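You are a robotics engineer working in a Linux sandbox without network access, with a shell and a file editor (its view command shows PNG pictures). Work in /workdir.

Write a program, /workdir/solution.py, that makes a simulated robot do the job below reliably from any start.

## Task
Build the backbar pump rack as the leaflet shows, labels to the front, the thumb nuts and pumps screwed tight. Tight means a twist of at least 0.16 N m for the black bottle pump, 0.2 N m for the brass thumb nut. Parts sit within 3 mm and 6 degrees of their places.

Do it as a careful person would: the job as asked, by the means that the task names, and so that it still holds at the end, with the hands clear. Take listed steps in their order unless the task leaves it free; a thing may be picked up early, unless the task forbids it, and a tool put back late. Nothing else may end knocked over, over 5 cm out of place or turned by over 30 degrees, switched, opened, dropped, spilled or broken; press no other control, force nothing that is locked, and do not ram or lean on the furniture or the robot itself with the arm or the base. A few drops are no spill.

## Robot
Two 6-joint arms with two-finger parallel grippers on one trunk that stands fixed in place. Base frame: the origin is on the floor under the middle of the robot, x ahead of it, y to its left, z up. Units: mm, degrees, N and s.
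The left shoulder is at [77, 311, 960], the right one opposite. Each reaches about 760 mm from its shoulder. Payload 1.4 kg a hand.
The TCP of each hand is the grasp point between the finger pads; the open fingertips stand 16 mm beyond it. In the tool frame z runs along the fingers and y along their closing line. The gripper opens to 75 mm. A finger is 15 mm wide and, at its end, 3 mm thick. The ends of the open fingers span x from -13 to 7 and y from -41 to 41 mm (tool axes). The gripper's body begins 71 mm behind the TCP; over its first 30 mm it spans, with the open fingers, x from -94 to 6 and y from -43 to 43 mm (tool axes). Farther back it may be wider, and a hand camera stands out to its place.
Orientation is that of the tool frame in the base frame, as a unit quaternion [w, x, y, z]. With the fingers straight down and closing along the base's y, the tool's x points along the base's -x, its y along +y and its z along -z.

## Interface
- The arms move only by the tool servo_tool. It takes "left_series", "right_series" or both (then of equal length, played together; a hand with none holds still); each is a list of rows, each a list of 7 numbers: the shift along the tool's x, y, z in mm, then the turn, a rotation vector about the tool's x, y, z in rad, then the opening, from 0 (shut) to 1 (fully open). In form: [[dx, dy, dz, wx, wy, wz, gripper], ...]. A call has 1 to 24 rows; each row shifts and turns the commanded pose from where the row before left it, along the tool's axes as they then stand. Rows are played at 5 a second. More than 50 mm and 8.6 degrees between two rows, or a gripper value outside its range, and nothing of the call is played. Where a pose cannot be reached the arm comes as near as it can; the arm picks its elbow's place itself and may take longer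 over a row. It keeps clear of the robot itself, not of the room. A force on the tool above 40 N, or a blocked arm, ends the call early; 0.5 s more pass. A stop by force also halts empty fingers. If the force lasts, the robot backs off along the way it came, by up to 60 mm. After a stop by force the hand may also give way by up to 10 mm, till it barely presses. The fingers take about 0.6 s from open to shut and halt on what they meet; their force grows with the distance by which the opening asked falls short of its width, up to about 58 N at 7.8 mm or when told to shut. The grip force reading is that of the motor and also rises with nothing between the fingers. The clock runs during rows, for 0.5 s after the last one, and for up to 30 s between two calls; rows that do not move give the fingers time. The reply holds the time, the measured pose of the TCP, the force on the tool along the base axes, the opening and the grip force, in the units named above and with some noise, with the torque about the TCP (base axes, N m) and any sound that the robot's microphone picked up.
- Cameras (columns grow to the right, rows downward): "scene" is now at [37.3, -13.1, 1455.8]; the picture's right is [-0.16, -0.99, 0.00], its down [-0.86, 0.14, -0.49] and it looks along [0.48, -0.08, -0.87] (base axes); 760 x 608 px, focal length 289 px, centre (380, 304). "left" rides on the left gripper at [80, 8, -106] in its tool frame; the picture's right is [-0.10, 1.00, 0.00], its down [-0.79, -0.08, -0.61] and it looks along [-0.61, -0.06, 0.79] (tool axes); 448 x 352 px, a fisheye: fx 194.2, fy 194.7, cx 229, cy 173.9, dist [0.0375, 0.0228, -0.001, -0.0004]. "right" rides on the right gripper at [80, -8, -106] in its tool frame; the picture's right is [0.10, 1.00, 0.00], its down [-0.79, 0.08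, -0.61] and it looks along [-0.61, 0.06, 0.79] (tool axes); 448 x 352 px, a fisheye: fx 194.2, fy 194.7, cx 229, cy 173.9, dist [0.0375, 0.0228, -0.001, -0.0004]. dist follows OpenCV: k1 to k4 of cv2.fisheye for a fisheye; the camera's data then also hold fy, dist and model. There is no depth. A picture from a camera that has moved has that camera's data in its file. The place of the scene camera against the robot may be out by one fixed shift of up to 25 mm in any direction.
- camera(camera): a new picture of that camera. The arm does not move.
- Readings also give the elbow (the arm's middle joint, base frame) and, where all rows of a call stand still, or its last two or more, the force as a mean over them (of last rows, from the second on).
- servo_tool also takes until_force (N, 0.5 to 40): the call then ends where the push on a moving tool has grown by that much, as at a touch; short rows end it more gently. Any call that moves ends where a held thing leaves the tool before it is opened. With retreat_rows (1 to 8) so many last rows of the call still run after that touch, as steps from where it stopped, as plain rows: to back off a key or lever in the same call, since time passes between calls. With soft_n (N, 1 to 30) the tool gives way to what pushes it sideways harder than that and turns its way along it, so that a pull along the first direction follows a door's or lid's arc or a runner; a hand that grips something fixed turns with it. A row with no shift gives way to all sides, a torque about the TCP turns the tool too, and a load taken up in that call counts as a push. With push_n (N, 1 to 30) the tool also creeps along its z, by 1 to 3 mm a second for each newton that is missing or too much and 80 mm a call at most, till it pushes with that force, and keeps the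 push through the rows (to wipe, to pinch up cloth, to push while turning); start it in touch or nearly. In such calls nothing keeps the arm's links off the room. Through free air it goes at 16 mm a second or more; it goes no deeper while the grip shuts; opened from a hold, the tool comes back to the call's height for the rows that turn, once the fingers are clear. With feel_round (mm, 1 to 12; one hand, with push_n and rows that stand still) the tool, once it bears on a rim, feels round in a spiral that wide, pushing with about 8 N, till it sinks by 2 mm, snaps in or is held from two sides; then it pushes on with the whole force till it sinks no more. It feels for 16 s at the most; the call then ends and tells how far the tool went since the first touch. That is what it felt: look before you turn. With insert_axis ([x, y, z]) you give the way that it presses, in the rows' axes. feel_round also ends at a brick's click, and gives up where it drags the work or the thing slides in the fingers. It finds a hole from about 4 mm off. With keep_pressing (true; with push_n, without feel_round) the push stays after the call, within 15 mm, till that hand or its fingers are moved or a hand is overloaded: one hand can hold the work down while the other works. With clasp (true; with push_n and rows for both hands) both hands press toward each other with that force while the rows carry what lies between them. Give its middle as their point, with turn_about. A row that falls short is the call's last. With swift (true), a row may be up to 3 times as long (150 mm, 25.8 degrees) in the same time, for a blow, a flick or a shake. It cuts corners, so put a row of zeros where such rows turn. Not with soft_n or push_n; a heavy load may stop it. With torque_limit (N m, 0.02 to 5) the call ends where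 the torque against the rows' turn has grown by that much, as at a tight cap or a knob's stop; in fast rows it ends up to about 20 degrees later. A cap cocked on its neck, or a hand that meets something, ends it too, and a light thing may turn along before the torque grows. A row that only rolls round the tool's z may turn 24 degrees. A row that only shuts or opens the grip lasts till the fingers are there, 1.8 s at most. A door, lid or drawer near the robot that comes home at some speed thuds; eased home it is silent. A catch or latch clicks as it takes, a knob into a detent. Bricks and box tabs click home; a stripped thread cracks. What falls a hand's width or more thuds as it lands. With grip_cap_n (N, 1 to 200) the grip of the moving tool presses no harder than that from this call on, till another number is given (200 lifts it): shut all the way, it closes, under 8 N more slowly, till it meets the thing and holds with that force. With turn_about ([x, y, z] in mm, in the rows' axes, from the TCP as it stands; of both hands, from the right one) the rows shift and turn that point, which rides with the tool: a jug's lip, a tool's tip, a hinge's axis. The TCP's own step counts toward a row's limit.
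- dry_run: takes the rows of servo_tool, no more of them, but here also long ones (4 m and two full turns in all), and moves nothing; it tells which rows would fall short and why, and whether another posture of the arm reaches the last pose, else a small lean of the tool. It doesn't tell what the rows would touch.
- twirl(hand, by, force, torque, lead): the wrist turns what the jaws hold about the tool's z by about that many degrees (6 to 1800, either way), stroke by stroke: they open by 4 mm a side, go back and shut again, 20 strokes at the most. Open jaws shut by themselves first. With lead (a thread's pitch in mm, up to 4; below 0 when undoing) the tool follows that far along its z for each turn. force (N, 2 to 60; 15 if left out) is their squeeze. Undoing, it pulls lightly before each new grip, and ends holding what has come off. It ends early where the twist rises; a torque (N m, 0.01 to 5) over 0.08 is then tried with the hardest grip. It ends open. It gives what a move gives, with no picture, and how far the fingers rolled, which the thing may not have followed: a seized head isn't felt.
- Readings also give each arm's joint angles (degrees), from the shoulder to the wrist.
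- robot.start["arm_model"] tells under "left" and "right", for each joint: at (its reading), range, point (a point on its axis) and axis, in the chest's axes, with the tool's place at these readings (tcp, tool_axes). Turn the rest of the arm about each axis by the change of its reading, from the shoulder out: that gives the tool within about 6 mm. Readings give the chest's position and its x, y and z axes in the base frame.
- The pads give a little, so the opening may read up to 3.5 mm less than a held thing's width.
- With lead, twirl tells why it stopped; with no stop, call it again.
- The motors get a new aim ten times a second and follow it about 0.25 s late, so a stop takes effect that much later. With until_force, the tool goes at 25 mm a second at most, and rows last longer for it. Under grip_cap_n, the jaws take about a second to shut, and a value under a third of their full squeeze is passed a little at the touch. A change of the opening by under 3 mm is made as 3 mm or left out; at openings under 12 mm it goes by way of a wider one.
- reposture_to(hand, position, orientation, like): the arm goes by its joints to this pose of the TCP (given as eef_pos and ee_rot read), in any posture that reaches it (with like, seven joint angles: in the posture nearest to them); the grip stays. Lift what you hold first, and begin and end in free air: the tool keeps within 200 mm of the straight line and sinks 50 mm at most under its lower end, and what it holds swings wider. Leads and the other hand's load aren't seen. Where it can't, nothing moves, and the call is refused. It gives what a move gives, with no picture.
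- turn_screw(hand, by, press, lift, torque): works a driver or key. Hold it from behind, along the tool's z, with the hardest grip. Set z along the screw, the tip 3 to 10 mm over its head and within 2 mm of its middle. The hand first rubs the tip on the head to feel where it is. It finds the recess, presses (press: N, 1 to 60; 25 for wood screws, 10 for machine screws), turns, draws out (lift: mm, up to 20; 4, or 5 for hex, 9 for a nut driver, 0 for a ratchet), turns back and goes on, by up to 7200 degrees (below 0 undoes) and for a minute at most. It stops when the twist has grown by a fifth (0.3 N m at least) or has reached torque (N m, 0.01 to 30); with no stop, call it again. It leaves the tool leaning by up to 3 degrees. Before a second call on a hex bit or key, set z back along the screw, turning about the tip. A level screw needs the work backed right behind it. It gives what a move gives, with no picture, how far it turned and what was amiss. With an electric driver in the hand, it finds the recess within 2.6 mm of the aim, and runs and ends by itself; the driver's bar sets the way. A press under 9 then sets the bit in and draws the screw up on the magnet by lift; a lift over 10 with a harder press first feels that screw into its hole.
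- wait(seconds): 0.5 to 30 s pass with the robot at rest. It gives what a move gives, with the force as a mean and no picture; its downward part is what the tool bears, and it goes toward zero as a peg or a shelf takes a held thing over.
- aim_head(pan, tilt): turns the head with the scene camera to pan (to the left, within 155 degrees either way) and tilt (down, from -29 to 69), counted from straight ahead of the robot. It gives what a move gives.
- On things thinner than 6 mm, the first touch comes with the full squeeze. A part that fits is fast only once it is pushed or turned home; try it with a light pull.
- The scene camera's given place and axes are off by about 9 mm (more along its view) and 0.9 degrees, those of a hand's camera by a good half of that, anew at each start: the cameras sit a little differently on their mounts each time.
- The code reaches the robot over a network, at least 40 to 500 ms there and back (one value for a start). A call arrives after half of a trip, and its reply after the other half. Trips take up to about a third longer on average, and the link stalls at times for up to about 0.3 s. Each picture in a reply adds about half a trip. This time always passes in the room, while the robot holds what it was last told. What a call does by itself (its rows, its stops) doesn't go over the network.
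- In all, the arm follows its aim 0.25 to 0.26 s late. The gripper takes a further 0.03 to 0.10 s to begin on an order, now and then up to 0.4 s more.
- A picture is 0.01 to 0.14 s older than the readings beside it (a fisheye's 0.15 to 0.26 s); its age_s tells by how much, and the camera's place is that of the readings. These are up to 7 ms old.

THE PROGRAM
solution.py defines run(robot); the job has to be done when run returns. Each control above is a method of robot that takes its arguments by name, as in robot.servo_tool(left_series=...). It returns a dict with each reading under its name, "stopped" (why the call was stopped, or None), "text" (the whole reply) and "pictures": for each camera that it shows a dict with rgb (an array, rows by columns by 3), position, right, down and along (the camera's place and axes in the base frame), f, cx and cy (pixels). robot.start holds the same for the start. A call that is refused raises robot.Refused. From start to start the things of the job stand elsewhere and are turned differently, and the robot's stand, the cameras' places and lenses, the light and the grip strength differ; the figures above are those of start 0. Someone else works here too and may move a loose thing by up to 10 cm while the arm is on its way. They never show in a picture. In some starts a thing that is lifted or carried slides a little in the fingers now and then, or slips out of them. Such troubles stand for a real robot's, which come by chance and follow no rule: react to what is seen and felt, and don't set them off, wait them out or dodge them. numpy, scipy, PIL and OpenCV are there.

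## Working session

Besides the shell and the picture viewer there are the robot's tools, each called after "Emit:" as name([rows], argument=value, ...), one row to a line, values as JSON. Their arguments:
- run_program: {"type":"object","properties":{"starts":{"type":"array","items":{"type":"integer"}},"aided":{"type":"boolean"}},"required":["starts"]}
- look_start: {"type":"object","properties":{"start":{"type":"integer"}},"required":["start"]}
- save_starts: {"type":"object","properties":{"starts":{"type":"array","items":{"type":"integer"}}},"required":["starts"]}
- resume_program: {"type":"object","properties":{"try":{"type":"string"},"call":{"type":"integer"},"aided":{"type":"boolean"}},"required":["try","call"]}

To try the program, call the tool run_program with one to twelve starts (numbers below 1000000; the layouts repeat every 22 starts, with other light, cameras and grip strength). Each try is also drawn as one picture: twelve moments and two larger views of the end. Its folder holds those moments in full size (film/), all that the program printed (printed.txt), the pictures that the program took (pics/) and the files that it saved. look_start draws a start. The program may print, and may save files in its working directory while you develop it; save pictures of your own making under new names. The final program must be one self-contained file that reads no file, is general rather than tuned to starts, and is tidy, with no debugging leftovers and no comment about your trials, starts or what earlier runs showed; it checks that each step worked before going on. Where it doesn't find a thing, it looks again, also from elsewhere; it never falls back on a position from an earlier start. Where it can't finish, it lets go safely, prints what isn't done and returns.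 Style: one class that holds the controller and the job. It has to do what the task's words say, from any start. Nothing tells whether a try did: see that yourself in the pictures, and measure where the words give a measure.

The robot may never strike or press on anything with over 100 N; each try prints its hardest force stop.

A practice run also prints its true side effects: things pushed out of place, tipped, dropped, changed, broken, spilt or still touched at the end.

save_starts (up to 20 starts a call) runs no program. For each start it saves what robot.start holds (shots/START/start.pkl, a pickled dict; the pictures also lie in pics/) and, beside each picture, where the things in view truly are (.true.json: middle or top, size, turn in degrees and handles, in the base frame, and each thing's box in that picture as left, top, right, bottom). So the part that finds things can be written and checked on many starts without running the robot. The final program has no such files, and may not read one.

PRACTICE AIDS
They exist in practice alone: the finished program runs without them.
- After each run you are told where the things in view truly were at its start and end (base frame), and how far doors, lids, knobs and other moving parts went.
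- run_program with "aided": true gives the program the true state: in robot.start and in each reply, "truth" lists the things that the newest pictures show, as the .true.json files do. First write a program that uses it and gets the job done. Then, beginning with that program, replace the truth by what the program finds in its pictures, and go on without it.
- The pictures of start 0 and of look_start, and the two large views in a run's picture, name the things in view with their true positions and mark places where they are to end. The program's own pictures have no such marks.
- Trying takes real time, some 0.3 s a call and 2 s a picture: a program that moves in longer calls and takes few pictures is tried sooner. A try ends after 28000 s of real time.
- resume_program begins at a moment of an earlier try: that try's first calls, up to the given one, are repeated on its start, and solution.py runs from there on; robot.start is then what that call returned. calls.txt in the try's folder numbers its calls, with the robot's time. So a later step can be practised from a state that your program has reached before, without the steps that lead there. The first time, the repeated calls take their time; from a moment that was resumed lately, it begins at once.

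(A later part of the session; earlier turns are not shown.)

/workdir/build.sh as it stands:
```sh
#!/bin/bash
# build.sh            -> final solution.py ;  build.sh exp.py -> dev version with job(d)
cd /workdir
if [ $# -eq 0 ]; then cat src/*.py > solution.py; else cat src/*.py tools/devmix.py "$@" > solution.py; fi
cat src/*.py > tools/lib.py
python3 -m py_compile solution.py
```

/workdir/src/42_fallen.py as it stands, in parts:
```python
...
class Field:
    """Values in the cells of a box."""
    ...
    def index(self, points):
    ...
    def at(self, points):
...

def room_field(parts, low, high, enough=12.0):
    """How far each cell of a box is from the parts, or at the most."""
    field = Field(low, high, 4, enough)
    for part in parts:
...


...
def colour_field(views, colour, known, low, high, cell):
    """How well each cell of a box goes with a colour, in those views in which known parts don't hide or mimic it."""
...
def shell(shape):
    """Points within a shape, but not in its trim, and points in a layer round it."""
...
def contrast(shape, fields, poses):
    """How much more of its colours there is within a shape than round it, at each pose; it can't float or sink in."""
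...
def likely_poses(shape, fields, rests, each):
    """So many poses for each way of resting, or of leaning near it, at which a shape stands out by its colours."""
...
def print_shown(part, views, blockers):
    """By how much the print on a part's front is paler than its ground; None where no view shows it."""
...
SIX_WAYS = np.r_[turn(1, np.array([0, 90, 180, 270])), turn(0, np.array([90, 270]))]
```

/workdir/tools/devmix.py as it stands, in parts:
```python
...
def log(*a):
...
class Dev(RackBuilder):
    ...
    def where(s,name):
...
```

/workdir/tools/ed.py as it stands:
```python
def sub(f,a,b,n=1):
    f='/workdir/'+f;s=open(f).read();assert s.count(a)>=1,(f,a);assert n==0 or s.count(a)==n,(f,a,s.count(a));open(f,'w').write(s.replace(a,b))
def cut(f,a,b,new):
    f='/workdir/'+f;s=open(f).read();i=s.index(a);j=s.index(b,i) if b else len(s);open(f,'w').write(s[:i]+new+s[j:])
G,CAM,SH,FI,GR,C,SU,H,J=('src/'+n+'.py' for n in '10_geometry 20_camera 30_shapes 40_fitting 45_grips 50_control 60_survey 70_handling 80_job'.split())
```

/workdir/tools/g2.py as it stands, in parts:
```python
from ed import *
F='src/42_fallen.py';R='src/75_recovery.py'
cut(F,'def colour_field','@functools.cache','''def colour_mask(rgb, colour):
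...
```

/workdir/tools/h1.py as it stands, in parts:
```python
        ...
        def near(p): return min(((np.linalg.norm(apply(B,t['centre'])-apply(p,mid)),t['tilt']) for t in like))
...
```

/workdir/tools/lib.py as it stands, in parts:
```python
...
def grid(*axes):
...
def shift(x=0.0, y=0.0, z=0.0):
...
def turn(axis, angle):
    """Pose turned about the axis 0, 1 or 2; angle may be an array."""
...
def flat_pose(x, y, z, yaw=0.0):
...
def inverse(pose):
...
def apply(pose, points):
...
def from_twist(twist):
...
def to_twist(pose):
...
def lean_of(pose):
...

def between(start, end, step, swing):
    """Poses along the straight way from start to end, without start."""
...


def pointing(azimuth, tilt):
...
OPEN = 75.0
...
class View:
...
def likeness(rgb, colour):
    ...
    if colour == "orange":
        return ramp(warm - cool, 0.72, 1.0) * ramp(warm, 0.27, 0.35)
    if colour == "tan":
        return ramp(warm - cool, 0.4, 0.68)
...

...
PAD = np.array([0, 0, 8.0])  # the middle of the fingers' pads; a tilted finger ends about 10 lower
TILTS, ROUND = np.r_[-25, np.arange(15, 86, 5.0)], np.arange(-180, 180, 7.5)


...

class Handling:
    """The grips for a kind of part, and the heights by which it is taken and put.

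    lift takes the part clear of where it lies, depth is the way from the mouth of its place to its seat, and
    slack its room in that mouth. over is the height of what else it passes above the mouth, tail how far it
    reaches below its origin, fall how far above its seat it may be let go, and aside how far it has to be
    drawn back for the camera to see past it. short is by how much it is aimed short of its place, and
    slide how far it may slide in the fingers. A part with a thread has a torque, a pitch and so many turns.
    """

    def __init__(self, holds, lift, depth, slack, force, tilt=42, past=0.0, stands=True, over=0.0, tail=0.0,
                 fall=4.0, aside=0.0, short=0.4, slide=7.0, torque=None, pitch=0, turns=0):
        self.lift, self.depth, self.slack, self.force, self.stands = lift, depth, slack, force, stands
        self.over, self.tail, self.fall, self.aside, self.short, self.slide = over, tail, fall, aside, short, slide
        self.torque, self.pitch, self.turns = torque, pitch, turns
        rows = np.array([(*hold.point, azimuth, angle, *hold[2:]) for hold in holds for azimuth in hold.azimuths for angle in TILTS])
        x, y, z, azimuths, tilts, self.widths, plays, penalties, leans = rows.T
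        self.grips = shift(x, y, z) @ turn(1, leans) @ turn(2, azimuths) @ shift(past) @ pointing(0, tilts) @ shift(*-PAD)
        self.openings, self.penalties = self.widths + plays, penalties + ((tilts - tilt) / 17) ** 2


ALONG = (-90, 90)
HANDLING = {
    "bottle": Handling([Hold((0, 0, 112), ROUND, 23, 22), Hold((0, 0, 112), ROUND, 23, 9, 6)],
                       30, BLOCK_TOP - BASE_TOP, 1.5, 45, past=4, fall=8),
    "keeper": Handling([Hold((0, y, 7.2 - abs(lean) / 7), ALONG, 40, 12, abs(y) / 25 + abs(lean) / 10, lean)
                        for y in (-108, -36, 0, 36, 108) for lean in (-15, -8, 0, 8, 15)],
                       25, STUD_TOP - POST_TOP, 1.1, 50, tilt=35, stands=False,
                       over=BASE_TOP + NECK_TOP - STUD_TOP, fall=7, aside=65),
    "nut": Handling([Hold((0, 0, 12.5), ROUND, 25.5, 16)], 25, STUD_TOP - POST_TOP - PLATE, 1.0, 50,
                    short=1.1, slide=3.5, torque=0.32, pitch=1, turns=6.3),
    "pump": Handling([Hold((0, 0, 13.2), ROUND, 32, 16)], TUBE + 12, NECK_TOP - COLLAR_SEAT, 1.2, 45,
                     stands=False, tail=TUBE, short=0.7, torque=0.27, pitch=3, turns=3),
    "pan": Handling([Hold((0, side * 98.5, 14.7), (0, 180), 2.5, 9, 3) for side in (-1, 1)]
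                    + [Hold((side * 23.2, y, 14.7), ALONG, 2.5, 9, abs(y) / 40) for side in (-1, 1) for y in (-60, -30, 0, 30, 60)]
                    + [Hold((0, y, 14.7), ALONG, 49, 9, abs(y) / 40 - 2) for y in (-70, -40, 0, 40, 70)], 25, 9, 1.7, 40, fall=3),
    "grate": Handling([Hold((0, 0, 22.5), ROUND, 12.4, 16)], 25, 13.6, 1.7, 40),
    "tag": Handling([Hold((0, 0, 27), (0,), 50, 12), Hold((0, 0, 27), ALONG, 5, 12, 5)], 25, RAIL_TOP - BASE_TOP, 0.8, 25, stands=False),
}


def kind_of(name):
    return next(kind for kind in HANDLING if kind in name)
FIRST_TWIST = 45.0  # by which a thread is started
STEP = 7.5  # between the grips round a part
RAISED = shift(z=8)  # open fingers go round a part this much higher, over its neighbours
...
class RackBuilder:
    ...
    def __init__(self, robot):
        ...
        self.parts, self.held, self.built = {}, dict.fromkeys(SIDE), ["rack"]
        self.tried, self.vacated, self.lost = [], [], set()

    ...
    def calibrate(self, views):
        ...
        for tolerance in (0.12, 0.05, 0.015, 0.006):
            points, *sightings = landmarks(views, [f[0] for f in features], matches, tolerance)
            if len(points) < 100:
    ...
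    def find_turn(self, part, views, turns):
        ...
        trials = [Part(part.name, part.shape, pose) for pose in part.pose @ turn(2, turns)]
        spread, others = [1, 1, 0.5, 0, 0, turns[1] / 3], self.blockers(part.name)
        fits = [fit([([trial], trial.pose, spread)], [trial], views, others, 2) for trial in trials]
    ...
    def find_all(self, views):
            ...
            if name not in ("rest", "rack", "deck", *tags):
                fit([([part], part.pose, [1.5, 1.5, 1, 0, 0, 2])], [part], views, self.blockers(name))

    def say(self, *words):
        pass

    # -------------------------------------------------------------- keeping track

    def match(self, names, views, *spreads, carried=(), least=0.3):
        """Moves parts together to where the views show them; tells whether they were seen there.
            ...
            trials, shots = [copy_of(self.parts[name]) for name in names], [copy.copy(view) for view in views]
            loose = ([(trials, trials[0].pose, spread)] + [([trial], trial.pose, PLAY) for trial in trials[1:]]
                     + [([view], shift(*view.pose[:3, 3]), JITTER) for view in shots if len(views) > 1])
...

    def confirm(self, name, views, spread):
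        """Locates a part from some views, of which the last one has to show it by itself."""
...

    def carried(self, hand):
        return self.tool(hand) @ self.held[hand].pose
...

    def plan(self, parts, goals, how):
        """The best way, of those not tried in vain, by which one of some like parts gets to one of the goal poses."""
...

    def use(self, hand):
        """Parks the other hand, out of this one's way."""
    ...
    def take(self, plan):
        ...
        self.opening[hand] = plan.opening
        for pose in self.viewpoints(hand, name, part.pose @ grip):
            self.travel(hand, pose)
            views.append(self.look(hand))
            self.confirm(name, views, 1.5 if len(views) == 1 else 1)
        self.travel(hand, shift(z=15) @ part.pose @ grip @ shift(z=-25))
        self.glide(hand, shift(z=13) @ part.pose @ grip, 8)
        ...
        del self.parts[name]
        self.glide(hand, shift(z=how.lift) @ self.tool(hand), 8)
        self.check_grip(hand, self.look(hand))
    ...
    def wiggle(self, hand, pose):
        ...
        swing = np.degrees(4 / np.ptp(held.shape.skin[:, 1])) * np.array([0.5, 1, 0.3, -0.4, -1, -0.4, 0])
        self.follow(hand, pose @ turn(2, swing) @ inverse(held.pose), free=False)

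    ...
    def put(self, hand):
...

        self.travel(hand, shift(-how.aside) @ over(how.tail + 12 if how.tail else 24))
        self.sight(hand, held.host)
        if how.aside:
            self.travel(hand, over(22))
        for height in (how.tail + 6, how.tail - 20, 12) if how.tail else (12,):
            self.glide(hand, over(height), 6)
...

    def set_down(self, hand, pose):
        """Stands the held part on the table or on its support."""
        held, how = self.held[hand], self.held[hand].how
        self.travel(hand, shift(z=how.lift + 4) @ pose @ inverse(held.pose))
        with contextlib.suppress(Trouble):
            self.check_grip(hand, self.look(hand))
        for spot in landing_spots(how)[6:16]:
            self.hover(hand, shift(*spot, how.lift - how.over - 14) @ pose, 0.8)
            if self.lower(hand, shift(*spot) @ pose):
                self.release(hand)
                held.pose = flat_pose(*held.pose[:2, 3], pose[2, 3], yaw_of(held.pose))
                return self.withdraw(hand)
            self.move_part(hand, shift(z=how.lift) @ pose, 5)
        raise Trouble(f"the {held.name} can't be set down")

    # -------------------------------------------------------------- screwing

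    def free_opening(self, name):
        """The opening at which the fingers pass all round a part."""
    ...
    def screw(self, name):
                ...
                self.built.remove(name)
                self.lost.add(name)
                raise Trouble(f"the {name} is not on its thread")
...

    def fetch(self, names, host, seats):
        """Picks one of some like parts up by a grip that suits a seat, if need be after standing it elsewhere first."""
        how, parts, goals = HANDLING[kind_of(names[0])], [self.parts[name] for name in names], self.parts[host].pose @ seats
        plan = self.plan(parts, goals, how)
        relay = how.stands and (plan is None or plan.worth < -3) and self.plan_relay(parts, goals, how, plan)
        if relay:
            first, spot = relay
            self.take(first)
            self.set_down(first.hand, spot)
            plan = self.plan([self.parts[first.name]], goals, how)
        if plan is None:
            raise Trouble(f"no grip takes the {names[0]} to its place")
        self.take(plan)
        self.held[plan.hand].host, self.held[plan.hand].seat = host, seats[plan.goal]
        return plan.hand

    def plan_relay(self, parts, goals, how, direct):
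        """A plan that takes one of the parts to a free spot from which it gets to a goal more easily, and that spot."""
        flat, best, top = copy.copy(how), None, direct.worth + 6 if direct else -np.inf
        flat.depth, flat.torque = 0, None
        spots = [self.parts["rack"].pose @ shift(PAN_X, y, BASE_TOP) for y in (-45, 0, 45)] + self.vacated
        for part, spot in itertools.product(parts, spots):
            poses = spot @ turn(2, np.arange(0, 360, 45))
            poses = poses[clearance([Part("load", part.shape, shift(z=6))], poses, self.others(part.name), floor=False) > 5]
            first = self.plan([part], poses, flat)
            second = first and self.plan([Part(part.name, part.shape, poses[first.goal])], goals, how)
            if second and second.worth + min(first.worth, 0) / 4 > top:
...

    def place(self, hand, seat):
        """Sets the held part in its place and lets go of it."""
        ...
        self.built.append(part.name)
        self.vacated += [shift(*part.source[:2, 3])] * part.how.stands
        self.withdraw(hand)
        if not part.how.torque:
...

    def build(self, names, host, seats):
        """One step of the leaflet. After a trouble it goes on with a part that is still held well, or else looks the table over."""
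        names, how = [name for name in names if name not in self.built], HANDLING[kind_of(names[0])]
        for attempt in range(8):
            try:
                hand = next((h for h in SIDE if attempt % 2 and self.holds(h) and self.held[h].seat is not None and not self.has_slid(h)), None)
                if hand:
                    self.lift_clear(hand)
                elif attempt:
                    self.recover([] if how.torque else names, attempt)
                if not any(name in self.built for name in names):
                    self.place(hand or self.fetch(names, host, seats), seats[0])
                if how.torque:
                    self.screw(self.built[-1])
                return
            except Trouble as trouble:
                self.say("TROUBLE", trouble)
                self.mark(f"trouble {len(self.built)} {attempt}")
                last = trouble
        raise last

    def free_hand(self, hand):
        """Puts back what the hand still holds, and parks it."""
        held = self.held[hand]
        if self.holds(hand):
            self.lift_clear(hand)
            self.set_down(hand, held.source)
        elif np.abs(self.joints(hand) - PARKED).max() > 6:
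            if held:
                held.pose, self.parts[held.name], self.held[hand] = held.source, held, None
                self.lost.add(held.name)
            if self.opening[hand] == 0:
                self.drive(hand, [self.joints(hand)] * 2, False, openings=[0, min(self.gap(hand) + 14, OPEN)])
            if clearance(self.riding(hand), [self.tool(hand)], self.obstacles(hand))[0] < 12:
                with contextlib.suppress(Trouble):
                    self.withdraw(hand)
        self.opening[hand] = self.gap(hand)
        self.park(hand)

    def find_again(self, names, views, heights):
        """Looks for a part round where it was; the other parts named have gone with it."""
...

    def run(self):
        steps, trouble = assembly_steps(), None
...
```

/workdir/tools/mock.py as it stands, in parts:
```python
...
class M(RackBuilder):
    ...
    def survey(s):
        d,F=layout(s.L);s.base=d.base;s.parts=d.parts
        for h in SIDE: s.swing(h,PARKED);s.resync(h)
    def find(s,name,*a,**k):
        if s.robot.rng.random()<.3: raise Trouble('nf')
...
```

View /workdir/v/a.png

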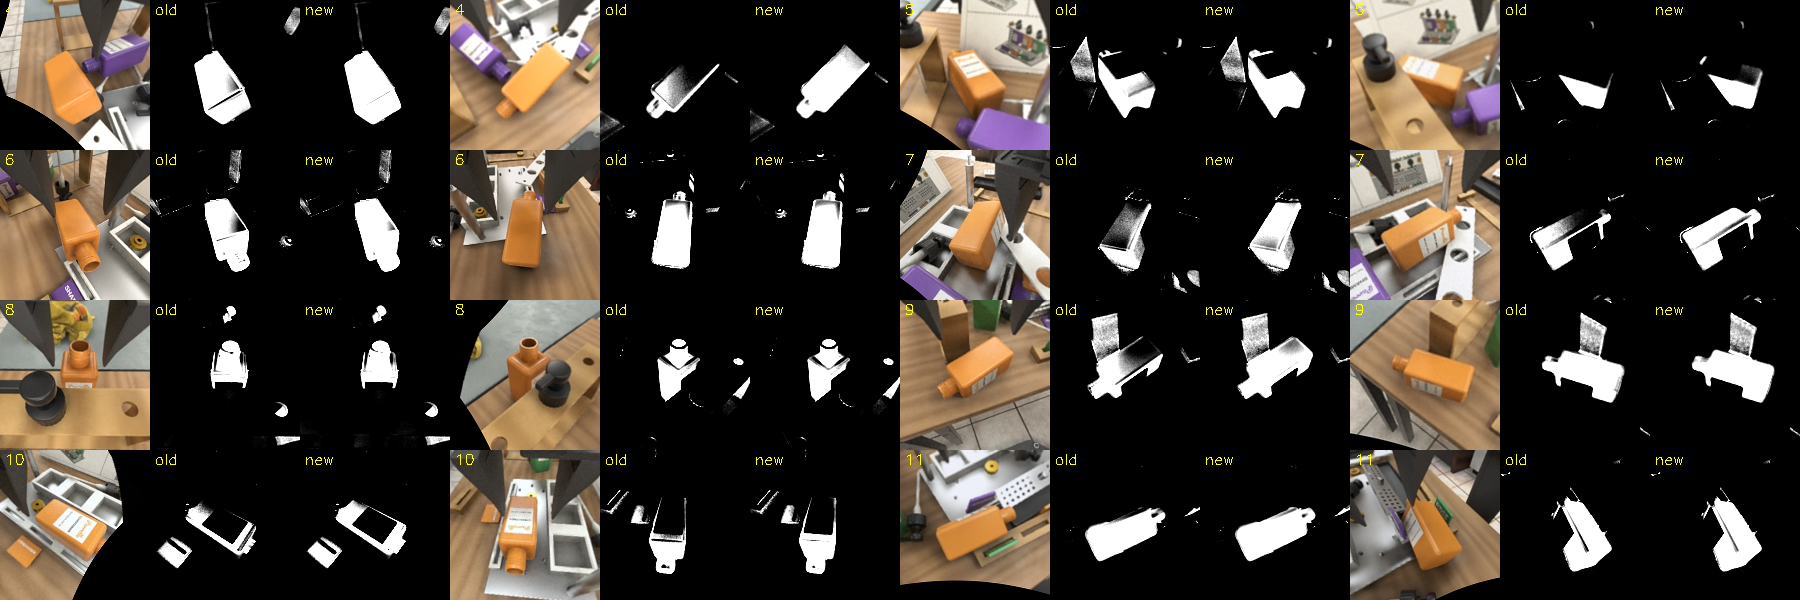

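```bash
cd /workdir/tools; export OMP_NUM_THREADS=1; cat > e1.py <<'E'
from ed import *
FA,RE='src/42_fallen.py','src/75_recovery.py'
sub(FI,'''        return ramp(warm - cool, 0.72, 1.0) * ramp(warm, 0.27, 0.35)
''','''        lit = ramp(np.exp(red) - np.exp(blue), 105, 135) * ramp(np.exp(red) - np.exp(green), 40, 58)
        return np.maximum(lit, ramp(warm - cool, 0.72, 1.0) * ramp(warm, 0.27, 0.35))
''')
sub(G,'''def between(start''','''def upright(pose):
    return pose[..., 2, 2] > 0.9


def between(start''')
cut(GR,'class Handling:','def kind_of',"""class Handling:
    \"\"\"The grips for a kind of part, and the heights by which it is taken and put.

    lift takes the part clear of where it lies, depth is the way from the mouth of its place to its seat, and
    slack its room in that mouth. over is the height of what else it passes above the mouth, tail how far it
    reaches below its origin, fall how far above its seat it may be let go, and aside how far it has to be
    drawn back for the camera to see past it. short is by how much it is aimed short of its place, and
    slide how far it may slide in the fingers. A part with a thread has a torque, a pitch and so many turns.
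    relay is the handling by which it is left somewhere for a new grip, upright or in one of its other rests.
    twins are the turns that leave its outline as it is.
    \"\"\"

    def __init__(self, shape, holds, lift, depth, slack, force, tilt=42, past=0.0, stands=True, over=0.0, tail=0.0,
                 fall=4.0, aside=0.0, short=0.4, slide=7.0, torque=None, pitch=0, turns=0, relay_holds=(), rests=(), twins=()):
        self.shape, self.lift, self.depth, self.slack, self.force, self.stands = SHAPES[shape], lift, depth, slack, force, stands
        self.over, self.tail, self.fall, self.aside, self.short, self.slide = over, tail, fall, aside, short, slide
        self.torque, self.pitch, self.turns = torque, pitch, turns
        self.rests, self.twins = np.array([np.eye(4), *rests]), np.array([np.eye(4), *twins])
        relay = self.relay = copy.copy(self)
        relay.depth, relay.over, relay.slack, relay.fall, relay.torque = 0, 0, 2, 7, None
        self.set_grips(holds, TILTS, ((TILTS - tilt) / 17) ** 2, past)
        relay.set_grips([hold._replace(azimuths=[a for a in hold.azimuths if a % 15 == 0]) for hold in (*holds, *relay_holds)],
                        ALL_TILTS, np.minimum(((ALL_TILTS - tilt) / 17) ** 2, 4), past)

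    def set_grips(self, holds, tilts, costs, past):
        rows = np.array([(*hold.point, azimuth, tilt, cost, *hold[2:])
                         for hold in holds for azimuth in hold.azimuths for tilt, cost in zip(tilts, costs)])
        x, y, z, azimuths, tilts, costs, self.widths, plays, penalties, leans = rows.T
        self.grips = shift(x, y, z) @ turn(1, leans) @ turn(2, azimuths) @ shift(past) @ pointing(0, tilts) @ shift(*-PAD)
        self.openings, self.penalties = self.widths + plays, penalties + costs

    @functools.cached_property
    def closing(self):
        \"\"\"For each grip, whether the gripper keeps clear of the part till it closes.\"\"\"
        def gap(grip, opening):
            gripper = Part("gripper", gripper_shape(round(opening)), np.eye(4))
            return clearance([gripper], [grip], [Part("load", self.shape, np.eye(4))], floor=False)[0]

        return np.array([gap(grip, width + 4) > 0.5 and gap(grip, opening) > 0.5
                         for grip, width, opening in zip(self.grips, self.widths, self.openings)])

    def rise(self, pose):
        \"\"\"How far up the part has to go from a pose to be free.\"\"\"
        return self.lift + self.tail * upright(pose)


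def lying(height, middle, rolls):
    \"\"\"Rests with a part's axis level at a height, rolled about it.\"\"\"
    return shift(z=height) @ turn(1, 90) @ turn(2, np.array(rolls, float)) @ shift(z=-middle)


def flipped(height, *axes):
    return [shift(z=height / 2) @ turn(axis, 180) @ shift(z=-height / 2) for axis in axes]


ALONG, SQUARE = (-90, 90), (-180, -90, 0, 90)
HANDLING = {
    "bottle": Handling("green bottle", [Hold((0, 0, 112), ROUND, 23, 22), Hold((0, 0, 112), ROUND, 23, 9, 6)],
                       30, BLOCK_TOP - BASE_TOP, 1.5, 45, past=4, fall=8, rests=lying(23.2, 58, SQUARE), twins=[turn(2, 90)],
                       relay_holds=[Hold((0, 0, z), SQUARE, 46.4, play, abs(z - 60) / 10 - play / 3)
                                    for z in (40, 60, 80) for play in (9, 18)]),
    "keeper": Handling("keeper", [Hold((0, y, z - abs(lean) / 7), ALONG, 40, 12, abs(y) / 25 + abs(lean) / 10 + 3 * (z - 7.2), lean)
                                  for y in (-108, -36, 0, 36, 108) for lean in (-15, -8, 0, 8, 15) for z in (7.2, 11)[:1 + (lean == 0)]],
                       25, STUD_TOP - POST_TOP, 1.1, 50, tilt=35, stands=False,
                       over=BASE_TOP + NECK_TOP - STUD_TOP, fall=7, aside=65, twins=flipped(PLATE, 1)),
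    "nut": Handling("nut", [Hold((0, 0, 12.5), ROUND, 25.5, 16)], 25, STUD_TOP - POST_TOP - PLATE, 1.0, 50,
                    short=1.1, slide=3.5, torque=0.32, pitch=1, turns=6.3, rests=[*flipped(13, 1), *lying(12.7, 9, ROUND[::4])],
                    relay_holds=[Hold((0, 0, z), ROUND, 25.5, play, 5 - play / 3) for z in (1.9, 9) for play in (7, 14)]),
    "pump": Handling("pump", [Hold((0, 0, 13.2), ROUND, 32, 16)], 12, NECK_TOP - COLLAR_SEAT, 1.2, 45, stands=False, tail=TUBE,
                     short=0.7, torque=0.27, pitch=3, turns=3, rests=lying(16, -10, (-120, 120)),
                     relay_holds=[Hold((0, 0, 13.2), ROUND, 32, 7, 4)]),
    "pan": Handling("pan", [Hold((0, side * 98.5, 14.7), (0, 180), 2.5, 9, 3) for side in (-1, 1)]
                    + [Hold((side * 23.2, y, 14.7), ALONG, 2.5, 9, abs(y) / 40) for side in (-1, 1) for y in (-60, -30, 0, 30, 60)]
                    + [Hold((0, y, 14.7), ALONG, 49, 9, abs(y) / 40 - 2) for y in (-70, -40, 0, 40, 70)], 25, 9, 1.7, 40, fall=3),
    "grate": Handling("grate", [Hold((0, 0, 22.5), ROUND, 12.4, 16)], 25, 13.6, 1.7, 40),
    "tag": Handling("green tag", [Hold((0, 0, 27), (0,), 50, 12), Hold((0, 0, 27), ALONG, 5, 12, 5), Hold((-7.6, 0, 27), (0,), 50, 12, 6)],
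                    25, RAIL_TOP - BASE_TOP, 0.8, 25, stands=False, rests=lying(2.3, 18, (0, 180)), twins=flipped(36, 0, 1, 2),
                    relay_holds=[Hold((x, 0, z), (0, 180), 50, 12, 1) for x in (-8.7, 0, 8.7) for z in (12, 24)]
                    + [Hold((x, y, 18), ALONG, 36, 12, 2, 90) for x in (-8.7, 8.7) for y in (-12, 12)]),
}


""")
sub(GR,'''TILTS, ROUND = np.r_[-25, np.arange(15, 86, 5.0)], np.arange(-180, 180, 7.5)
''','''TILTS, ALL_TILTS, ROUND = np.r_[-25, np.arange(15, 86, 5.0)], np.arange(-180, 180, 10.0), np.arange(-180, 180, 7.5)
''')
sub(FA,'''def room_field(parts, low, high, enough=12.0):
    """How far each cell of a box is from the parts, or at the most."""
    field = Field(low, high, 4, enough)''','''def room_field(parts, low, high, enough):
    """How far each cell of a box is from the parts, up to what is enough."""
    field = Field(low, high, 4, enough)''')
# ---- handling
sub(H,"loose = ([(trials, trials[0].pose, spread)]","loose = ([(trials, shift(*trials[0].pose[:3, 3]), spread)]")
cut(H,'    def confirm(self','    def carried(','''    def confirm(self, name, views):
        """Locates a part from some views; tells whether the last one shows it by itself."""
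        spread = np.array([2, 2, 0.5, 0.1, 0.1, 2]) * (1.5 if len(views) == 1 else 1)
        return self.match([name], views[-1:], spread) and self.match([name], views, (1.5, 1.5, 0.5, 0.1, 0.1, 1.5))

    def look_from(self, hand, pose):
        self.travel(hand, pose)
        return self.look(hand)

''')
cut(H,'    def plan(self','    def use(','''    def ease(self, hand, poses, ends):
        """How well an arm gets to rows of tool poses, of which some are the ends of its way; -inf where it doesn't."""
        joints, spare = self.reach(hand, poses)
        ease = (-10 * np.exp(-spare[:, ends].min(1).clip(0) / 30) - 6 * np.exp(-spare.min(1).clip(0) / 8)
                - np.abs(joints[..., 4] - 90).max(1) ** 3 / 1e5)
        return np.where(spare.min(1) > 2, ease, -np.inf), joints

    def plan(self, parts, goals, how):
        """The best way, of those not tried in vain, by which one of some like parts gets to one of the goal poses."""
        options = []
        for part, hand, (k, goal) in itertools.product(parts, SIDE, enumerate(goals)):
            rows = np.flatnonzero(how.from_above(part.pose) & how.from_above(goal))
            grips = how.grips[rows]
            take, put = part.pose @ grips, goal @ shift(z=how.depth if how.torque else 0) @ grips
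            last = goal @ flat_pose(0, 0, how.depth - 3, -FIRST_TWIST) @ grips if how.torque else put
            poses = np.stack([take, shift(z=15) @ take @ shift(z=-25), shift(z=how.rise(part.pose)) @ take, last, last @ shift(z=-30),
                              shift(z=how.depth + how.over + how.tail * upright(goal) + 18) @ goal @ grips, put], 1)
            ease, joints = self.ease(hand, poses, [0, 3, 6])
            ease -= how.penalties[rows] + lean_of(goal) * upright(goal) / 3 + self.staleness(part.name, hand, grips)
            options += [(ease[i], part, hand, k, rows[i], poses[i], joints[i]) for i in np.flatnonzero(np.isfinite(ease))]
        best, top = None, -np.inf
        for ease, part, hand, k, i, poses, joints in sorted(options, key=lambda o: -o[0]):
            if ease + 10 <= top:
                break
            others = self.others(part.name)
            gripper = Part("gripper", gripper_shape(round(how.openings[i]), 2), np.eye(4))
            planes = np.concatenate([p.planes() for p in others])
            ease -= 3 * sum(hidden(apply(pose, [PAD]), apply(pose, self.mount[hand][:3, 3]), planes, own=True)[0] for pose in poses[[0, 6]])
            if ease + 10 <= top or clearance([gripper], poses[[0, 1, 3, 4]], others).min() < 0.5:
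                continue
            room = min(10, *clearance([gripper], shift(z=7) @ poses, others), *(self.arm_gap(hand, q, others) for q in joints[[0, 3]]))
            if room > 1 and ease + room > top:
                best, top = Plan(part.name, hand, how.grips[i], how.widths[i], how.openings[i], k, ease + room), ease + room
                self.report = np.array([top, room, self.reach(hand, poses)[1].min(), self.reach(hand, poses[[0, 6]])[1].min()])
        return best

''')
sub(GR,'''    def rise(self, pose):''','''    def from_above(self, pose):
        """For each grip, whether it can close on the part at a pose, from above and with a fairly level closing line."""
        down = np.abs(pose[2, :3] @ self.grips[:, :3, 1]) < 0.55
        return self.closing & down & (pose[2, :3] @ self.grips[:, :3, 2] < 0) & (pose[2, :3] @ self.grips[:, :3, 0] < 0.75)

    def rise(self, pose):''')
sub(H,'''        for pose in self.viewpoints(hand, name, part.pose @ grip):
            self.travel(hand, pose)
            views.append(self.look(hand))
            self.confirm(name, views, 1.5 if len(views) == 1 else 1)
''','''        stations = self.viewpoints(hand, name, part.pose @ grip)
        for pose in stations:
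            views.append(self.look_from(hand, pose))
            if not self.confirm(name, views):  # not every side shows a part well
                views[-1] = self.look_from(hand, stations[0])
                if not self.confirm(name, views):
                    raise Trouble(f"the {name} is not where it was")
''')
sub(H,"self.glide(hand, shift(z=how.lift) @ self.tool(hand), 8)","self.glide(hand, shift(z=how.rise(part.pose)) @ self.tool(hand), 8)")
sub(H,"self.follow(hand, pose @ turn(2, swing) @ inverse(held.pose), free=False)","axis = shift(*pose[:3, 3])\n        self.follow(hand, axis @ turn(2, swing) @ inverse(axis) @ pose @ inverse(held.pose), free=False)")
sub(H,'''        self.travel(hand, shift(-how.aside) @ over(how.tail + 12 if how.tail else 24))
        self.sight(hand, held.host)
        if how.aside:
            self.travel(hand, over(22))
''','''        for aside in (how.aside, 65, 130):
            station = shift(-aside) @ over(how.tail + 12 if how.tail else 24)
            seen = apply(inverse(station @ self.mount[hand]), self.place_of(held)[:3, 3])
            if -seen[1] < 0.85 * seen[2]:
                break
        self.travel(hand, station)
        self.sight(hand, held.host)
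        if aside:
            self.travel(hand, over(how.tail + 12 if how.tail else 22))
''')
cut(H,'    def set_down(','    # -------------------------------------------------------------- screwing','''    def set_down(self, hand, pose):
        """Leaves the held part on the table or on its support."""
        held = self.held[hand]
        how = held.how = HANDLING[kind_of(held.name)].relay
        held.seat, height = None, how.rise(pose)
        self.travel(hand, shift(z=max(height, 25) + 4) @ pose @ inverse(held.pose))
        with contextlib.suppress(Trouble):
            self.check_grip(hand, self.look(hand))
        for spot in landing_spots(how)[6:13]:
            self.hover(hand, shift(*spot, max(height - 14, 11)) @ pose, 0.8)
            if self.lower(hand, shift(*spot) @ pose):
                self.release(hand)
                held.pose = shift(*(held.pose - pose)[:2, 3]) @ pose
                return self.withdraw(hand)
            self.move_part(hand, shift(z=max(height, 25)) @ pose, 5)
        raise Trouble(f"the {held.name} can't be set down")

''')
sub(SU,'''                fit([([part], part.pose, [1.5, 1.5, 1, 0, 0, 2])], [part], views, self.blockers(name))
''','''                fit([([part], part.pose, [1.5, 1.5, 1, 0, 0, 2])], [part], views, self.blockers(name))
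        self.mark_area()

    def mark_area(self):
        """Notes the corners of that part of the table over which the parts are spread."""
        points = np.concatenate([apply(part.pose, part.shape.skin) for part in self.others("leaflet", "deck")])
        self.area = np.array([points.min(0)[:2], points.max(0)[:2]])
''')
sub(SU,"spread, others = [1, 1, 0.5, 0, 0, turns[1] / 3]","spread, others = [1, 1, 0.5, 0, 0, 7.5]")
sub(C,"self.tried, self.vacated, self.lost = [], [], set()","self.tried, self.lost, self.area = [], {}, None")
sub(J,'''        self.vacated += [shift(*part.source[:2, 3])] * part.how.stands
''','')
cut(J,'    def fetch(','    def place(','''    def fetch(self, names, host, seats):
        """Picks one of some like parts up by a grip that suits a seat, if need be after leaving it elsewhere for a new grip."""
        how, goals = HANDLING[kind_of(names[0])], self.parts[host].pose @ seats
        for relays in range(6):
            parts = [self.parts[name] for name in names if name in self.parts]
            if not parts:
                raise Trouble(f"the {names[0]} is not in sight")
            parts = [part for part in parts if lean_of(part.pose) > 8] or parts
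            plan = self.plan([part for part in parts if upright(part.pose) or not how.stands], goals, how)
            poor = plan is None or plan.worth < (-3 if how.stands else -12) - 3 * relays
            relay = poor and self.plan_relay(parts, goals, how, plan)
            if not relay:
                break
            first, spot = relay
            names, fallen = [first.name], not upright(self.parts[first.name].pose)
            self.take(first)
            self.set_down(first.hand, spot)
            if fallen and not self.inspect(first.name, []):
                raise Trouble(f"the {first.name} is not where it was left")
        if relay or plan is None:
            raise Trouble(f"no grip takes the {names[0]} to its place")
        self.take(plan)
        self.held[plan.hand].host, self.held[plan.hand].seat = host, seats[plan.goal]
        return plan.hand

''')
open('/workdir/src/72_relays.py','w').write('''
    # -------------------------------------------------------------- leaving a part for a new grip

    def room_round(self, name):
        return room_field(self.others(name), (*self.area[0] - 100, 0), (*self.area[1] + 100, 200), 12)

    def free_spots(self, name):
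        """Some spots on the table, well apart, with much room round them and near a shoulder."""
        low, high = self.area + [[20], [-20]]
        spots = grid(np.arange(low[0], high[0], 15), np.arange(low[1], high[1], 15), 0)
        planes = np.concatenate([part.planes() for part in self.others(name)])
        room = np.min([((spots + z * Z) @ planes[..., :3].transpose(0, 2, 1) - planes[:, None, :, 3]).max(2).min(0) for z in (4, 16, 100)], 0)
        away = np.min([np.linalg.norm(spots - apply(self.base[hand], shoulder(hand)) * [1, 1, 0], axis=1) for hand in SIDE], 0)
        worth, chosen = np.where(room > 24, np.minimum(room, 90) - np.abs(away - 400) / 5, -np.inf), []
        while len(chosen) < 12 and np.isfinite(worth.max()):
            chosen.append(spots[worth.argmax()])
            worth[np.linalg.norm(spots - chosen[-1], axis=1) < 65] = -np.inf
        return [shift(*spot) for spot in chosen]

    def rest_poses(self, name, rests, room):
        """Poses in which a part could be left with room round it; a pump stands only in a hole of the stand."""
        how, poses = HANDLING[kind_of(name)], []
        spots = self.free_spots(name) + [self.parts["rack"].pose @ shift(PAN_X, y, BASE_TOP) for y in (-45, 0, 45)]
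        holes = [self.parts["stand"].pose @ shift(x * STAND_PITCH, 0, STAND_TOP) for x in (-1, 0, 1)]
        for rest in rests:
            body = how.shape.skin[apply(rest, how.shape.skin)[:, 2] > -1]
            for spot in holes if how.tail and upright(rest) else spots:
                turned = spot @ turn(2, ROUND[::4]) @ rest
                points = apply(shift(z=12) @ turned, body)
                on_table = np.all((points[..., :2] > self.area[0] - 20) & (points[..., :2] < self.area[1] + 20), (1, 2))
                poses += list(turned[on_table & (np.minimum(room.at(points), room.at(points - 8 * Z) + 7).min(1) > 7.5)])
        return np.reshape(poses, (-1, 4, 4))

    def rough_ease(self, poses, how, room):
        """For each pose of a part, each hand and each grip, about how well the hand gets there; -inf where it doesn't."""
        ease = np.full((len(poses), len(SIDE), len(how.grips)), -np.inf, np.float32)
        skins = np.array([gripper_shape(round(opening), 2).skin for opening in how.openings], np.float32)
        for (i, pose), (j, hand) in itertools.product(enumerate(poses), enumerate(SIDE)):
            rows = np.flatnonzero(how.from_above(pose))
            tools = pose @ how.grips[rows]
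            worth = self.ease(hand, np.stack([tools, shift(z=15) @ tools @ shift(z=-25), shift(z=how.rise(pose)) @ tools], 1), [0])[0]
            rows, tools, worth = (values[np.isfinite(worth)] for values in (rows, tools, worth))
            points = apply(tools, skins[rows])
            clear = (points[..., 2].min(1) > 0.5) & (room.at(points).min(1) > -1.5)
            ease[i, j, rows[clear]] = (worth + room.at(points + 7 * Z).min(1).clip(None, 8) / 2 - 4)[clear]
        return ease

    def plan_relay(self, parts, goals, how, direct):
        """A plan that leaves one of some like parts where it is easiest to get on to a goal, and that pose.

        What each pose is worth is reckoned roughly, from the goals backward over up to three more relays.
        """
        relay, best, top = how.relay, None, direct.worth + 6 if direct else -np.inf
        for part in parts:
            room = self.room_round(part.name)
            stops = self.rest_poses(part.name, how.rests[:1] if upright(part.pose) else how.rests, room)
            ready = upright(stops) | (not how.stands)
            worth, there = np.full(len(stops), -np.inf), self.rough_ease(stops, relay, room)
            last = self.rough_ease(shift(z=how.depth) @ goals, how, room).max(0) - how.penalties + 10
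            worth[ready] = (self.rough_ease(stops[ready], how, room) + last).max((1, 2))
            for _ in range(3 * bool(len(stops))):
                onward = (there + worth[:, None, None]).max(0) - relay.penalties - RELAY_COST
                worth = np.maximum(worth, (there + onward).max((1, 2)))
            here = self.rough_ease([part.pose], relay, room) - relay.penalties - [self.staleness(part.name, hand, relay.grips) for hand in SIDE]
            total, found = worth + (there + here).max((1, 2)) / 2, 0
            for k in [k for k in np.argsort(-total)[:40] if np.isfinite(total[k])]:
                first = found < 6 and self.plan([part], stops[[k]], relay)
                if first:
                    second = ready[k] and self.plan([Part(part.name, part.shape, stops[k])], goals, how)
                    value = max(second.worth if second else -np.inf, worth[k] - RELAY_COST) + min(first.worth, 4) / 2 - 2
                    found += 1
                    if value > top:
                        best, top = (first, stops[k]), value
        self.say("relay", top, best and to_twist(best[1]))
        return best

    def put_away(self, hand):
        """Puts what the hand holds back where it stood, or else leaves it wherever that is easiest."""
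        held, room = self.held[hand], self.room_round(None)
        how = copy.copy(HANDLING[kind_of(held.name)].relay)
        how.grips, how.openings, how.closing = inverse(held.pose)[None], [held.opening], np.ones(1, bool)
        poses = np.r_[[held.source], self.rest_poses(held.name, how.rests, room)]
        worth = self.rough_ease(poses, how, room)[:, list(SIDE).index(hand), 0] + 8 * upright(poses)
        worth[0] += 6 if lean_of(held.source) < 3 else -10
        self.set_down(hand, poses[worth.argmax()])
''')
sub(GR,'STEP = 7.5  #','RELAY_COST = 6.0  # what one more change of grip takes from a plan\'s worth\nSTEP = 7.5  #')
E
python3 e1.py; cat > ../src/75_recovery.py <<'E'

    # -------------------------------------------------------------- finding a part again

    def search_box(self, name, views, low, high, cell):
        """Fields over a box that tell where a part's colours show and where there is room for it."""
        shape, known = SHAPES[name.rstrip(" 123")], [part for part in self.others(name) if part.shape.colour]
        fields = {s.colour: colour_field(views, s.colour, known, low, high, cell) for s in (shape, shape.trim) if s}
        room = fields["room"] = room_field(known, np.subtract(low, 12), high, 30)
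        room.values = np.minimum(room.values, room.points[..., 2])
        return shape, fields

    def sightings(self, name, views, near):
        """A few poses, far apart, at which the views suggest a part; first those round a spot."""
        low, high = self.area + [[-50], [50]]
        for reach in (190, 1000):
            shape, fields = self.search_box(name, views, (*np.maximum(low, near[:2] - reach), -4), (*np.minimum(high, near[:2] + reach), 165), 4)
            field = fields[shape.colour]
            for _ in range(2):
                score, pose = likely_poses(shape, fields, SIX_WAYS, 2)[0]
                self.say("sighting", name, score, to_twist(pose))
                if score > 0.08:
                    yield pose
                field.values[room_field([Part(name, shape, pose)], field.low, field.points[-1, -1, -1] + 1, 20).values < 20] = 0.1

    def identify(self, name, views):
        """Finds how a part lies near where it is thought to be; tells whether the views bear that out."""
        part, blockers = self.parts[name], self.blockers(name)
        inner, planes = shell(part.shape)[0], np.concatenate([p.planes() for p in blockers])
        spot, size = apply(part.pose, inner.mean(0)), np.linalg.norm(part.shape.skin - inner.mean(0), axis=1).max()

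        def flaws(view):
            covered = hidden(apply(part.pose, inner), view.pose[:3, 3], np.r_[planes, view.blind], own=True).mean()
            return abs(np.log(np.linalg.norm(view.pose[:3, 3] - spot) / (1.5 * size + 70))) + 2 * covered

        views = sorted((view for view in views if view.inside(view.project(spot))), key=flaws)[:9]
        shape, fields = self.search_box(name, views, np.maximum(spot - size - 20, (-1e3, -1e3, -2)), spot + size + 20, 2 + (size > 60))
        swing, trials = 140 / np.hypot(*np.ptp(shape.skin, axis=0)[[[1, 0, 0], [2, 2, 1]]]), []
        for pose in [part.pose] + [pose for _, pose in likely_poses(shape, fields, SIX_WAYS, 3)[:12]]:
            pieces = [Part(name, s, pose) for s in (shape, shape.trim) if s]
            for spread in (2.5, 1):
                loose = (pieces, pieces[0].pose @ shift(*inner.mean(0)), spread * np.r_[1, 1, 1, swing])
                share, count, _ = fit([loose], pieces, views[:5], blockers, 2)
            trials.append((share @ count / max(count.sum(), 10), contrast(shape, fields, pieces[0].pose[None])[0], count.sum(), pieces[0].pose))
        self.trials = trials
        share, score, count, pose = max(trials, key=lambda trial: trial[0] * np.sqrt(max(trial[1], 0) * trial[2]))
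        self.say("identified", name, share, score, count, to_twist(pose))
        if share > 0.33 and score > 0.1:
            part.pose = pose
            self.orient(part, views)
            return True
        return False

    def orient(self, part, views):
        """Settles what an outline leaves open: which way a nozzle or a print faces, and whether the part lies flat."""
        how, blockers = HANDLING[kind_of(part.name)], self.blockers(part.name)
        if how.tail:
            self.find_turn(part, views[:5], np.arange(0, 360, 22.5))

        def worth(pose):
            shown = part.shape.printed and print_shown(Part(part.name, part.shape, pose), views, blockers)
            self.say("  twin", shown, pose[2, 2])
            return (0.12 if shown is None else shown) + 0.02 * pose[2, 2]

        part.pose = max(part.pose @ how.twins, key=worth)
        rest = max(np.r_[how.rests, SIX_WAYS], key=lambda rest: rest[2, :3] @ part.pose[2, :3])
        middle, tip = shift(*apply(part.pose, shell(part.shape)[0].mean(0))), np.cross(part.pose[:3, :3] @ rest[2, :3], Z)
        if np.linalg.norm(tip) * np.ptp(part.shape.skin, axis=0).max() < 2.5:
            part.pose = middle @ from_twist(np.r_[0, 0, 0, np.degrees(tip)]) @ inverse(middle) @ part.pose
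        part.pose = shift(z=-min(apply(part.pose, part.shape.skin)[:, 2].min(), 0)) @ part.pose

    def inspect(self, name, views):
        """Takes close views of where a part is thought to be, and identifies it in these and some others."""
        part, close = self.parts[name], []
        spot = apply(part.pose, shell(part.shape)[0].mean(0))
        for hand in sorted(SIDE, key=lambda hand: np.linalg.norm(apply(self.base[hand], shoulder(hand)) - spot)):
            toward = spot - apply(self.base[hand], shoulder(hand))
            pose = shift(*spot[:2], max(spot[2], 25) + 15) @ pointing(np.degrees(np.arctan2(toward[1], toward[0])), 35)
            self.use(hand)
            self.opening[hand] = OPEN
            for station in self.viewpoints(hand, name, pose):
                with contextlib.suppress(Trouble):
                    close.append(self.look_from(hand, station))
            if len(close) > 2:
                break
        views += close
        return self.identify(name, views)

    def search(self, name, views):
        """Looks for a lost part, however it may lie, where it was last known and wherever its colours show."""
        shape, last = SHAPES[name.rstrip(" 123")], self.lost[name]
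        stood = [part.pose for part in [self.parts.pop(name, None)] if part]
        for pose in itertools.chain(stood, self.sightings(name, views, last[:3, 3])):
            self.parts[name] = Part(name, shape, pose)
            if self.inspect(name, views):
                del self.lost[name]
                return
            del self.parts[name]
E
cat > e2.py <<'E'
from ed import *
cut(J,'    def build(','    def run(','''    def build(self, names, host, seats):
        """One step of the leaflet. After a trouble it goes on with a part that is still held well, or else looks the table over."""
        names, how = [name for name in names if name not in self.built], HANDLING[kind_of(names[0])]
        for attempt in range(10):
            try:
                hand = next((h for h in SIDE if attempt % 2 and self.holds(h) and self.held[h].seat is not None and not self.has_slid(h)), None)
                if hand:
                    self.lift_clear(hand)
                elif attempt:
                    self.recover(names, attempt)
                if not any(name in self.built for name in names):
                    self.place(hand or self.fetch(names, host, seats), seats[0])
                if how.torque:
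                    self.screw(self.built[-1])
                return
            except Trouble as trouble:
                self.say("TROUBLE", trouble)
                self.mark(f"trouble {len(self.built)} {attempt}")
                last = trouble
        raise last

    def free_hand(self, hand):
        """Puts away what the hand still holds, and parks it."""
        held = self.held[hand]
        if self.holds(hand):
            self.lift_clear(hand)
            self.put_away(hand)
            self.lost[held.name] = held.pose
        elif np.abs(self.joints(hand) - PARKED).max() > 6:
            if held:
                self.lost[held.name], self.held[hand] = self.carried(hand), None
            if self.opening[hand] == 0:
                self.drive(hand, [self.joints(hand)] * 2, False, openings=[0, min(self.gap(hand) + 14, OPEN)])
            if clearance(self.riding(hand), [self.tool(hand)], self.obstacles(hand))[0] < 12:
                with contextlib.suppress(Trouble):
                    self.withdraw(hand)
        self.opening[hand] = self.gap(hand)
        self.park(hand)

    def find_again(self, names, views):
        """Looks for a part that has been moved but still stands; the other parts named have gone with it."""
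        part, riders = self.parts[names[0]], [self.parts.pop(name) for name in names[1:]]
        for height, reach in itertools.product((part.pose[2, 3], 0), (140, 260)):
            with contextlib.suppress(Trouble):
                self.find(part.name, views, height, part.pose[:2, 3], (reach, reach), least=0.06)
                break
        for rider in riders:
            rider.pose, self.parts[rider.name] = self.parts[part.name].pose @ inverse(part.pose) @ rider.pose, rider
        return self.parts[part.name] is not part

    def recover(self, names, attempt):
        """Frees the hands and finds everything anew; the named parts are those of the step that is under way."""
        for hand in SIDE:
            self.free_hand(hand)
        views = [view for hand in SIDE for view in self.take_tour(hand, 8 * (attempt % 3 - 1))]
        if not self.match(self.built, views, (3, 3, 1, 0.1, 0.1, 1), (12, 12, 1, 0.1, 0.1, 5), least=0.45):
            self.find_again(self.built, views)
        self.match(["holder"], views, (2, 2, 0.5, 0, 0, 1.5), (15, 15, 0.5, 0, 0, 8))
        for name in names:
            if name in self.built and not self.parts[name].how.torque and not self.seated(name, views):
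                self.built.remove(name)
                self.lost[name] = self.parts[name].pose
        for name in [n for n in self.parts if n not in (*self.built, *self.lost) and any(kind in n for kind in HANDLING)]:
            pose = self.parts[name].pose
            if not self.match([name], views, (2, 2, 1, 0.2, 0.2, 2)):
                if self.lost or not self.find_again([name], views):
                    self.lost[name] = self.parts.pop(name).pose
            elif name in names and attempt > 1:
                self.lost[name] = pose
        for name in sorted(self.lost, key=lambda name: -len(SHAPES[name.rstrip(" 123")].skin)):
            self.search(name, views)

''')
sub(H,"self.lost.add(name)","self.lost[name] = self.parts.pop(name).pose")
E
python3 e2.py; cd ..; ./build.sh && echo ok; cat tools/s5.py | head -40
```

```text
ok
from s3 import *
def builder(L):
    d=RackBuilder.__new__(RackBuilder);S=L['state'];d.__dict__.update(S[0]);d.parts={};d.held=dict.fromkeys(SIDE);d.reply=S[3];return d
NAMES={'bottle':'%s backbar bottle','tag':'%s name tag','keeper':'white keeper plate','pan':'black drip pan','grate':'steel drip grate','pump':'black bottle pump','nut':'brass thumb nut','holder':'wooden tag holder'}
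def compare(d,T):
    for n,p in d.parts.items():
        k=[v for k,v in NAMES.items() if k in n]
        if not k: print(n,to_twist(p.pose));continue
        k=k[0]%n.split()[0] if '%' in k[0] else k[0]
        t=min(T[k],key=lambda t:np.linalg.norm(t[:2,3]-p.pose[:2,3]))
        print('%14s'%n,(p.pose-t)[:3,3],round(wrap(yaw_of(p.pose)-yaw_of(t),180 if n in('keeper','pan','grate') else 360),1))
if __name__=='__main__':
  for run in sys.argv[2:]:
    L=load(run);V=L['views'][1:19];T=truth_frame(L);d=builder(L)
    if sys.argv[1]=='v': d.say=lambda *w:print(*[round(float(x),2) if isinstance(x,(float,np.floating)) else x for x in w])
    t=time.time();d.find_all(V);print(time.time()-t);compare(d,T)
```

```bash
cd /workdir/tools; export OMP_NUM_THREADS=1; cat > e3.py <<'E'
from ed import *
RE='src/75_recovery.py'
sub(J,'''            self.put_away(hand)
            self.lost[held.name] = held.pose
''','''            self.put_away(hand)
''')
cut(J,'''        for name in names:
            if name in self.built and''','    def run(','''        for name in names:
            if name in self.built and not self.parts[name].how.torque and not self.seated(name, views):
                self.built.remove(name)
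        for name in [n for n in self.parts if n not in self.built and any(kind in n for kind in HANDLING)]:
            if not (self.match([name], views, (2, 2, 1, 0.2, 0.2, 2)) or not self.lost and self.find_again([name], views)):
                self.lost[name] = self.parts[name].pose
        for name in sorted(self.lost, key=lambda name: list(HANDLING).index(kind_of(name))):
            self.search(name, views)
        if self.wanted in self.parts and self.wanted not in self.built:
            self.inspect(self.wanted, views)

''')
sub(C,"self.tried, self.lost, self.area = [], {}, None","self.tried, self.lost, self.wanted, self.area = [], {}, None, None")
sub(H,'''        self.use(hand)
        self.opening[hand] = plan.opening
''','''        self.use(hand)
        self.opening[hand], self.wanted = plan.opening, name
''')
sub(RE,'''                del self.lost[name]
                return
''','''                del self.lost[name]
                self.wanted = None if self.wanted == name else self.wanted
                return
''')
sub('tools/mock.py',"s.base=d.base;s.parts=d.parts","s.base=d.base;s.parts=d.parts;s.mark_area()")
sub('tools/mock.py',"    def find(s,name","""    def identify(s,name,views): return s.robot.rng.random()>FAULT
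    def sightings(s,name,views,near): yield s.old[name]
    def take(s,plan): s.__dict__.setdefault('old',{})[plan.name]=s.parts[plan.name].pose;super().take(plan)
    def find(s,name""")
E
cp mock.py mock_old.py; python3 e3.py; cd ..; ls old/pre_recovery; mkdir -p /tmp/oldt; cp tools/*.py /tmp/oldt/; cat old/pre_recovery/*.py > /tmp/oldt/lib.py; ./build.sh
(cd /tmp/oldt; time python3 mock_old.py 0 plan,TROUBLE $(seq 0 21) > /workdir/v/mock_old.txt 2>&1) & (cd tools; time python3 mock.py 0 plan,TROUBLE,relay $(seq 0 21) > /workdir/v/mock_new.txt 2>&1); wait; tail -5 v/mock_new.txt; grep -c plan v/mock_old.txt v/mock_new.txt
```

```text
10_geometry.py
20_camera.py
30_shapes.py
40_fitting.py
45_grips.py
50_control.py
60_survey.py
70_handling.py
80_job.py
                          ~~~~~~~~~~~~~~^^^^^^^^^^^
  File "/workdir/tools/lib.py", line 990, in from_above
    down = np.abs(pose[2, :3] @ self.grips[:, :3, 1]) < 0.55
                  ~~~~~~~~~~~~^~~~~~~~~~~~~~~~~~~~~~
ValueError: matmul: Input operand 1 has a mismatch in its core dimension 0, with gufunc signature (n?,k),(k,m?)->(n?,m?) (size 1536 is different from 3)
v/mock_old.txt:312
v/mock_new.txt:2
real	0m0.474s
user	0m0.403s
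sys	0m0.049s

real	7m29.370s
user	7m26.583s
sys	0m2.620s
```

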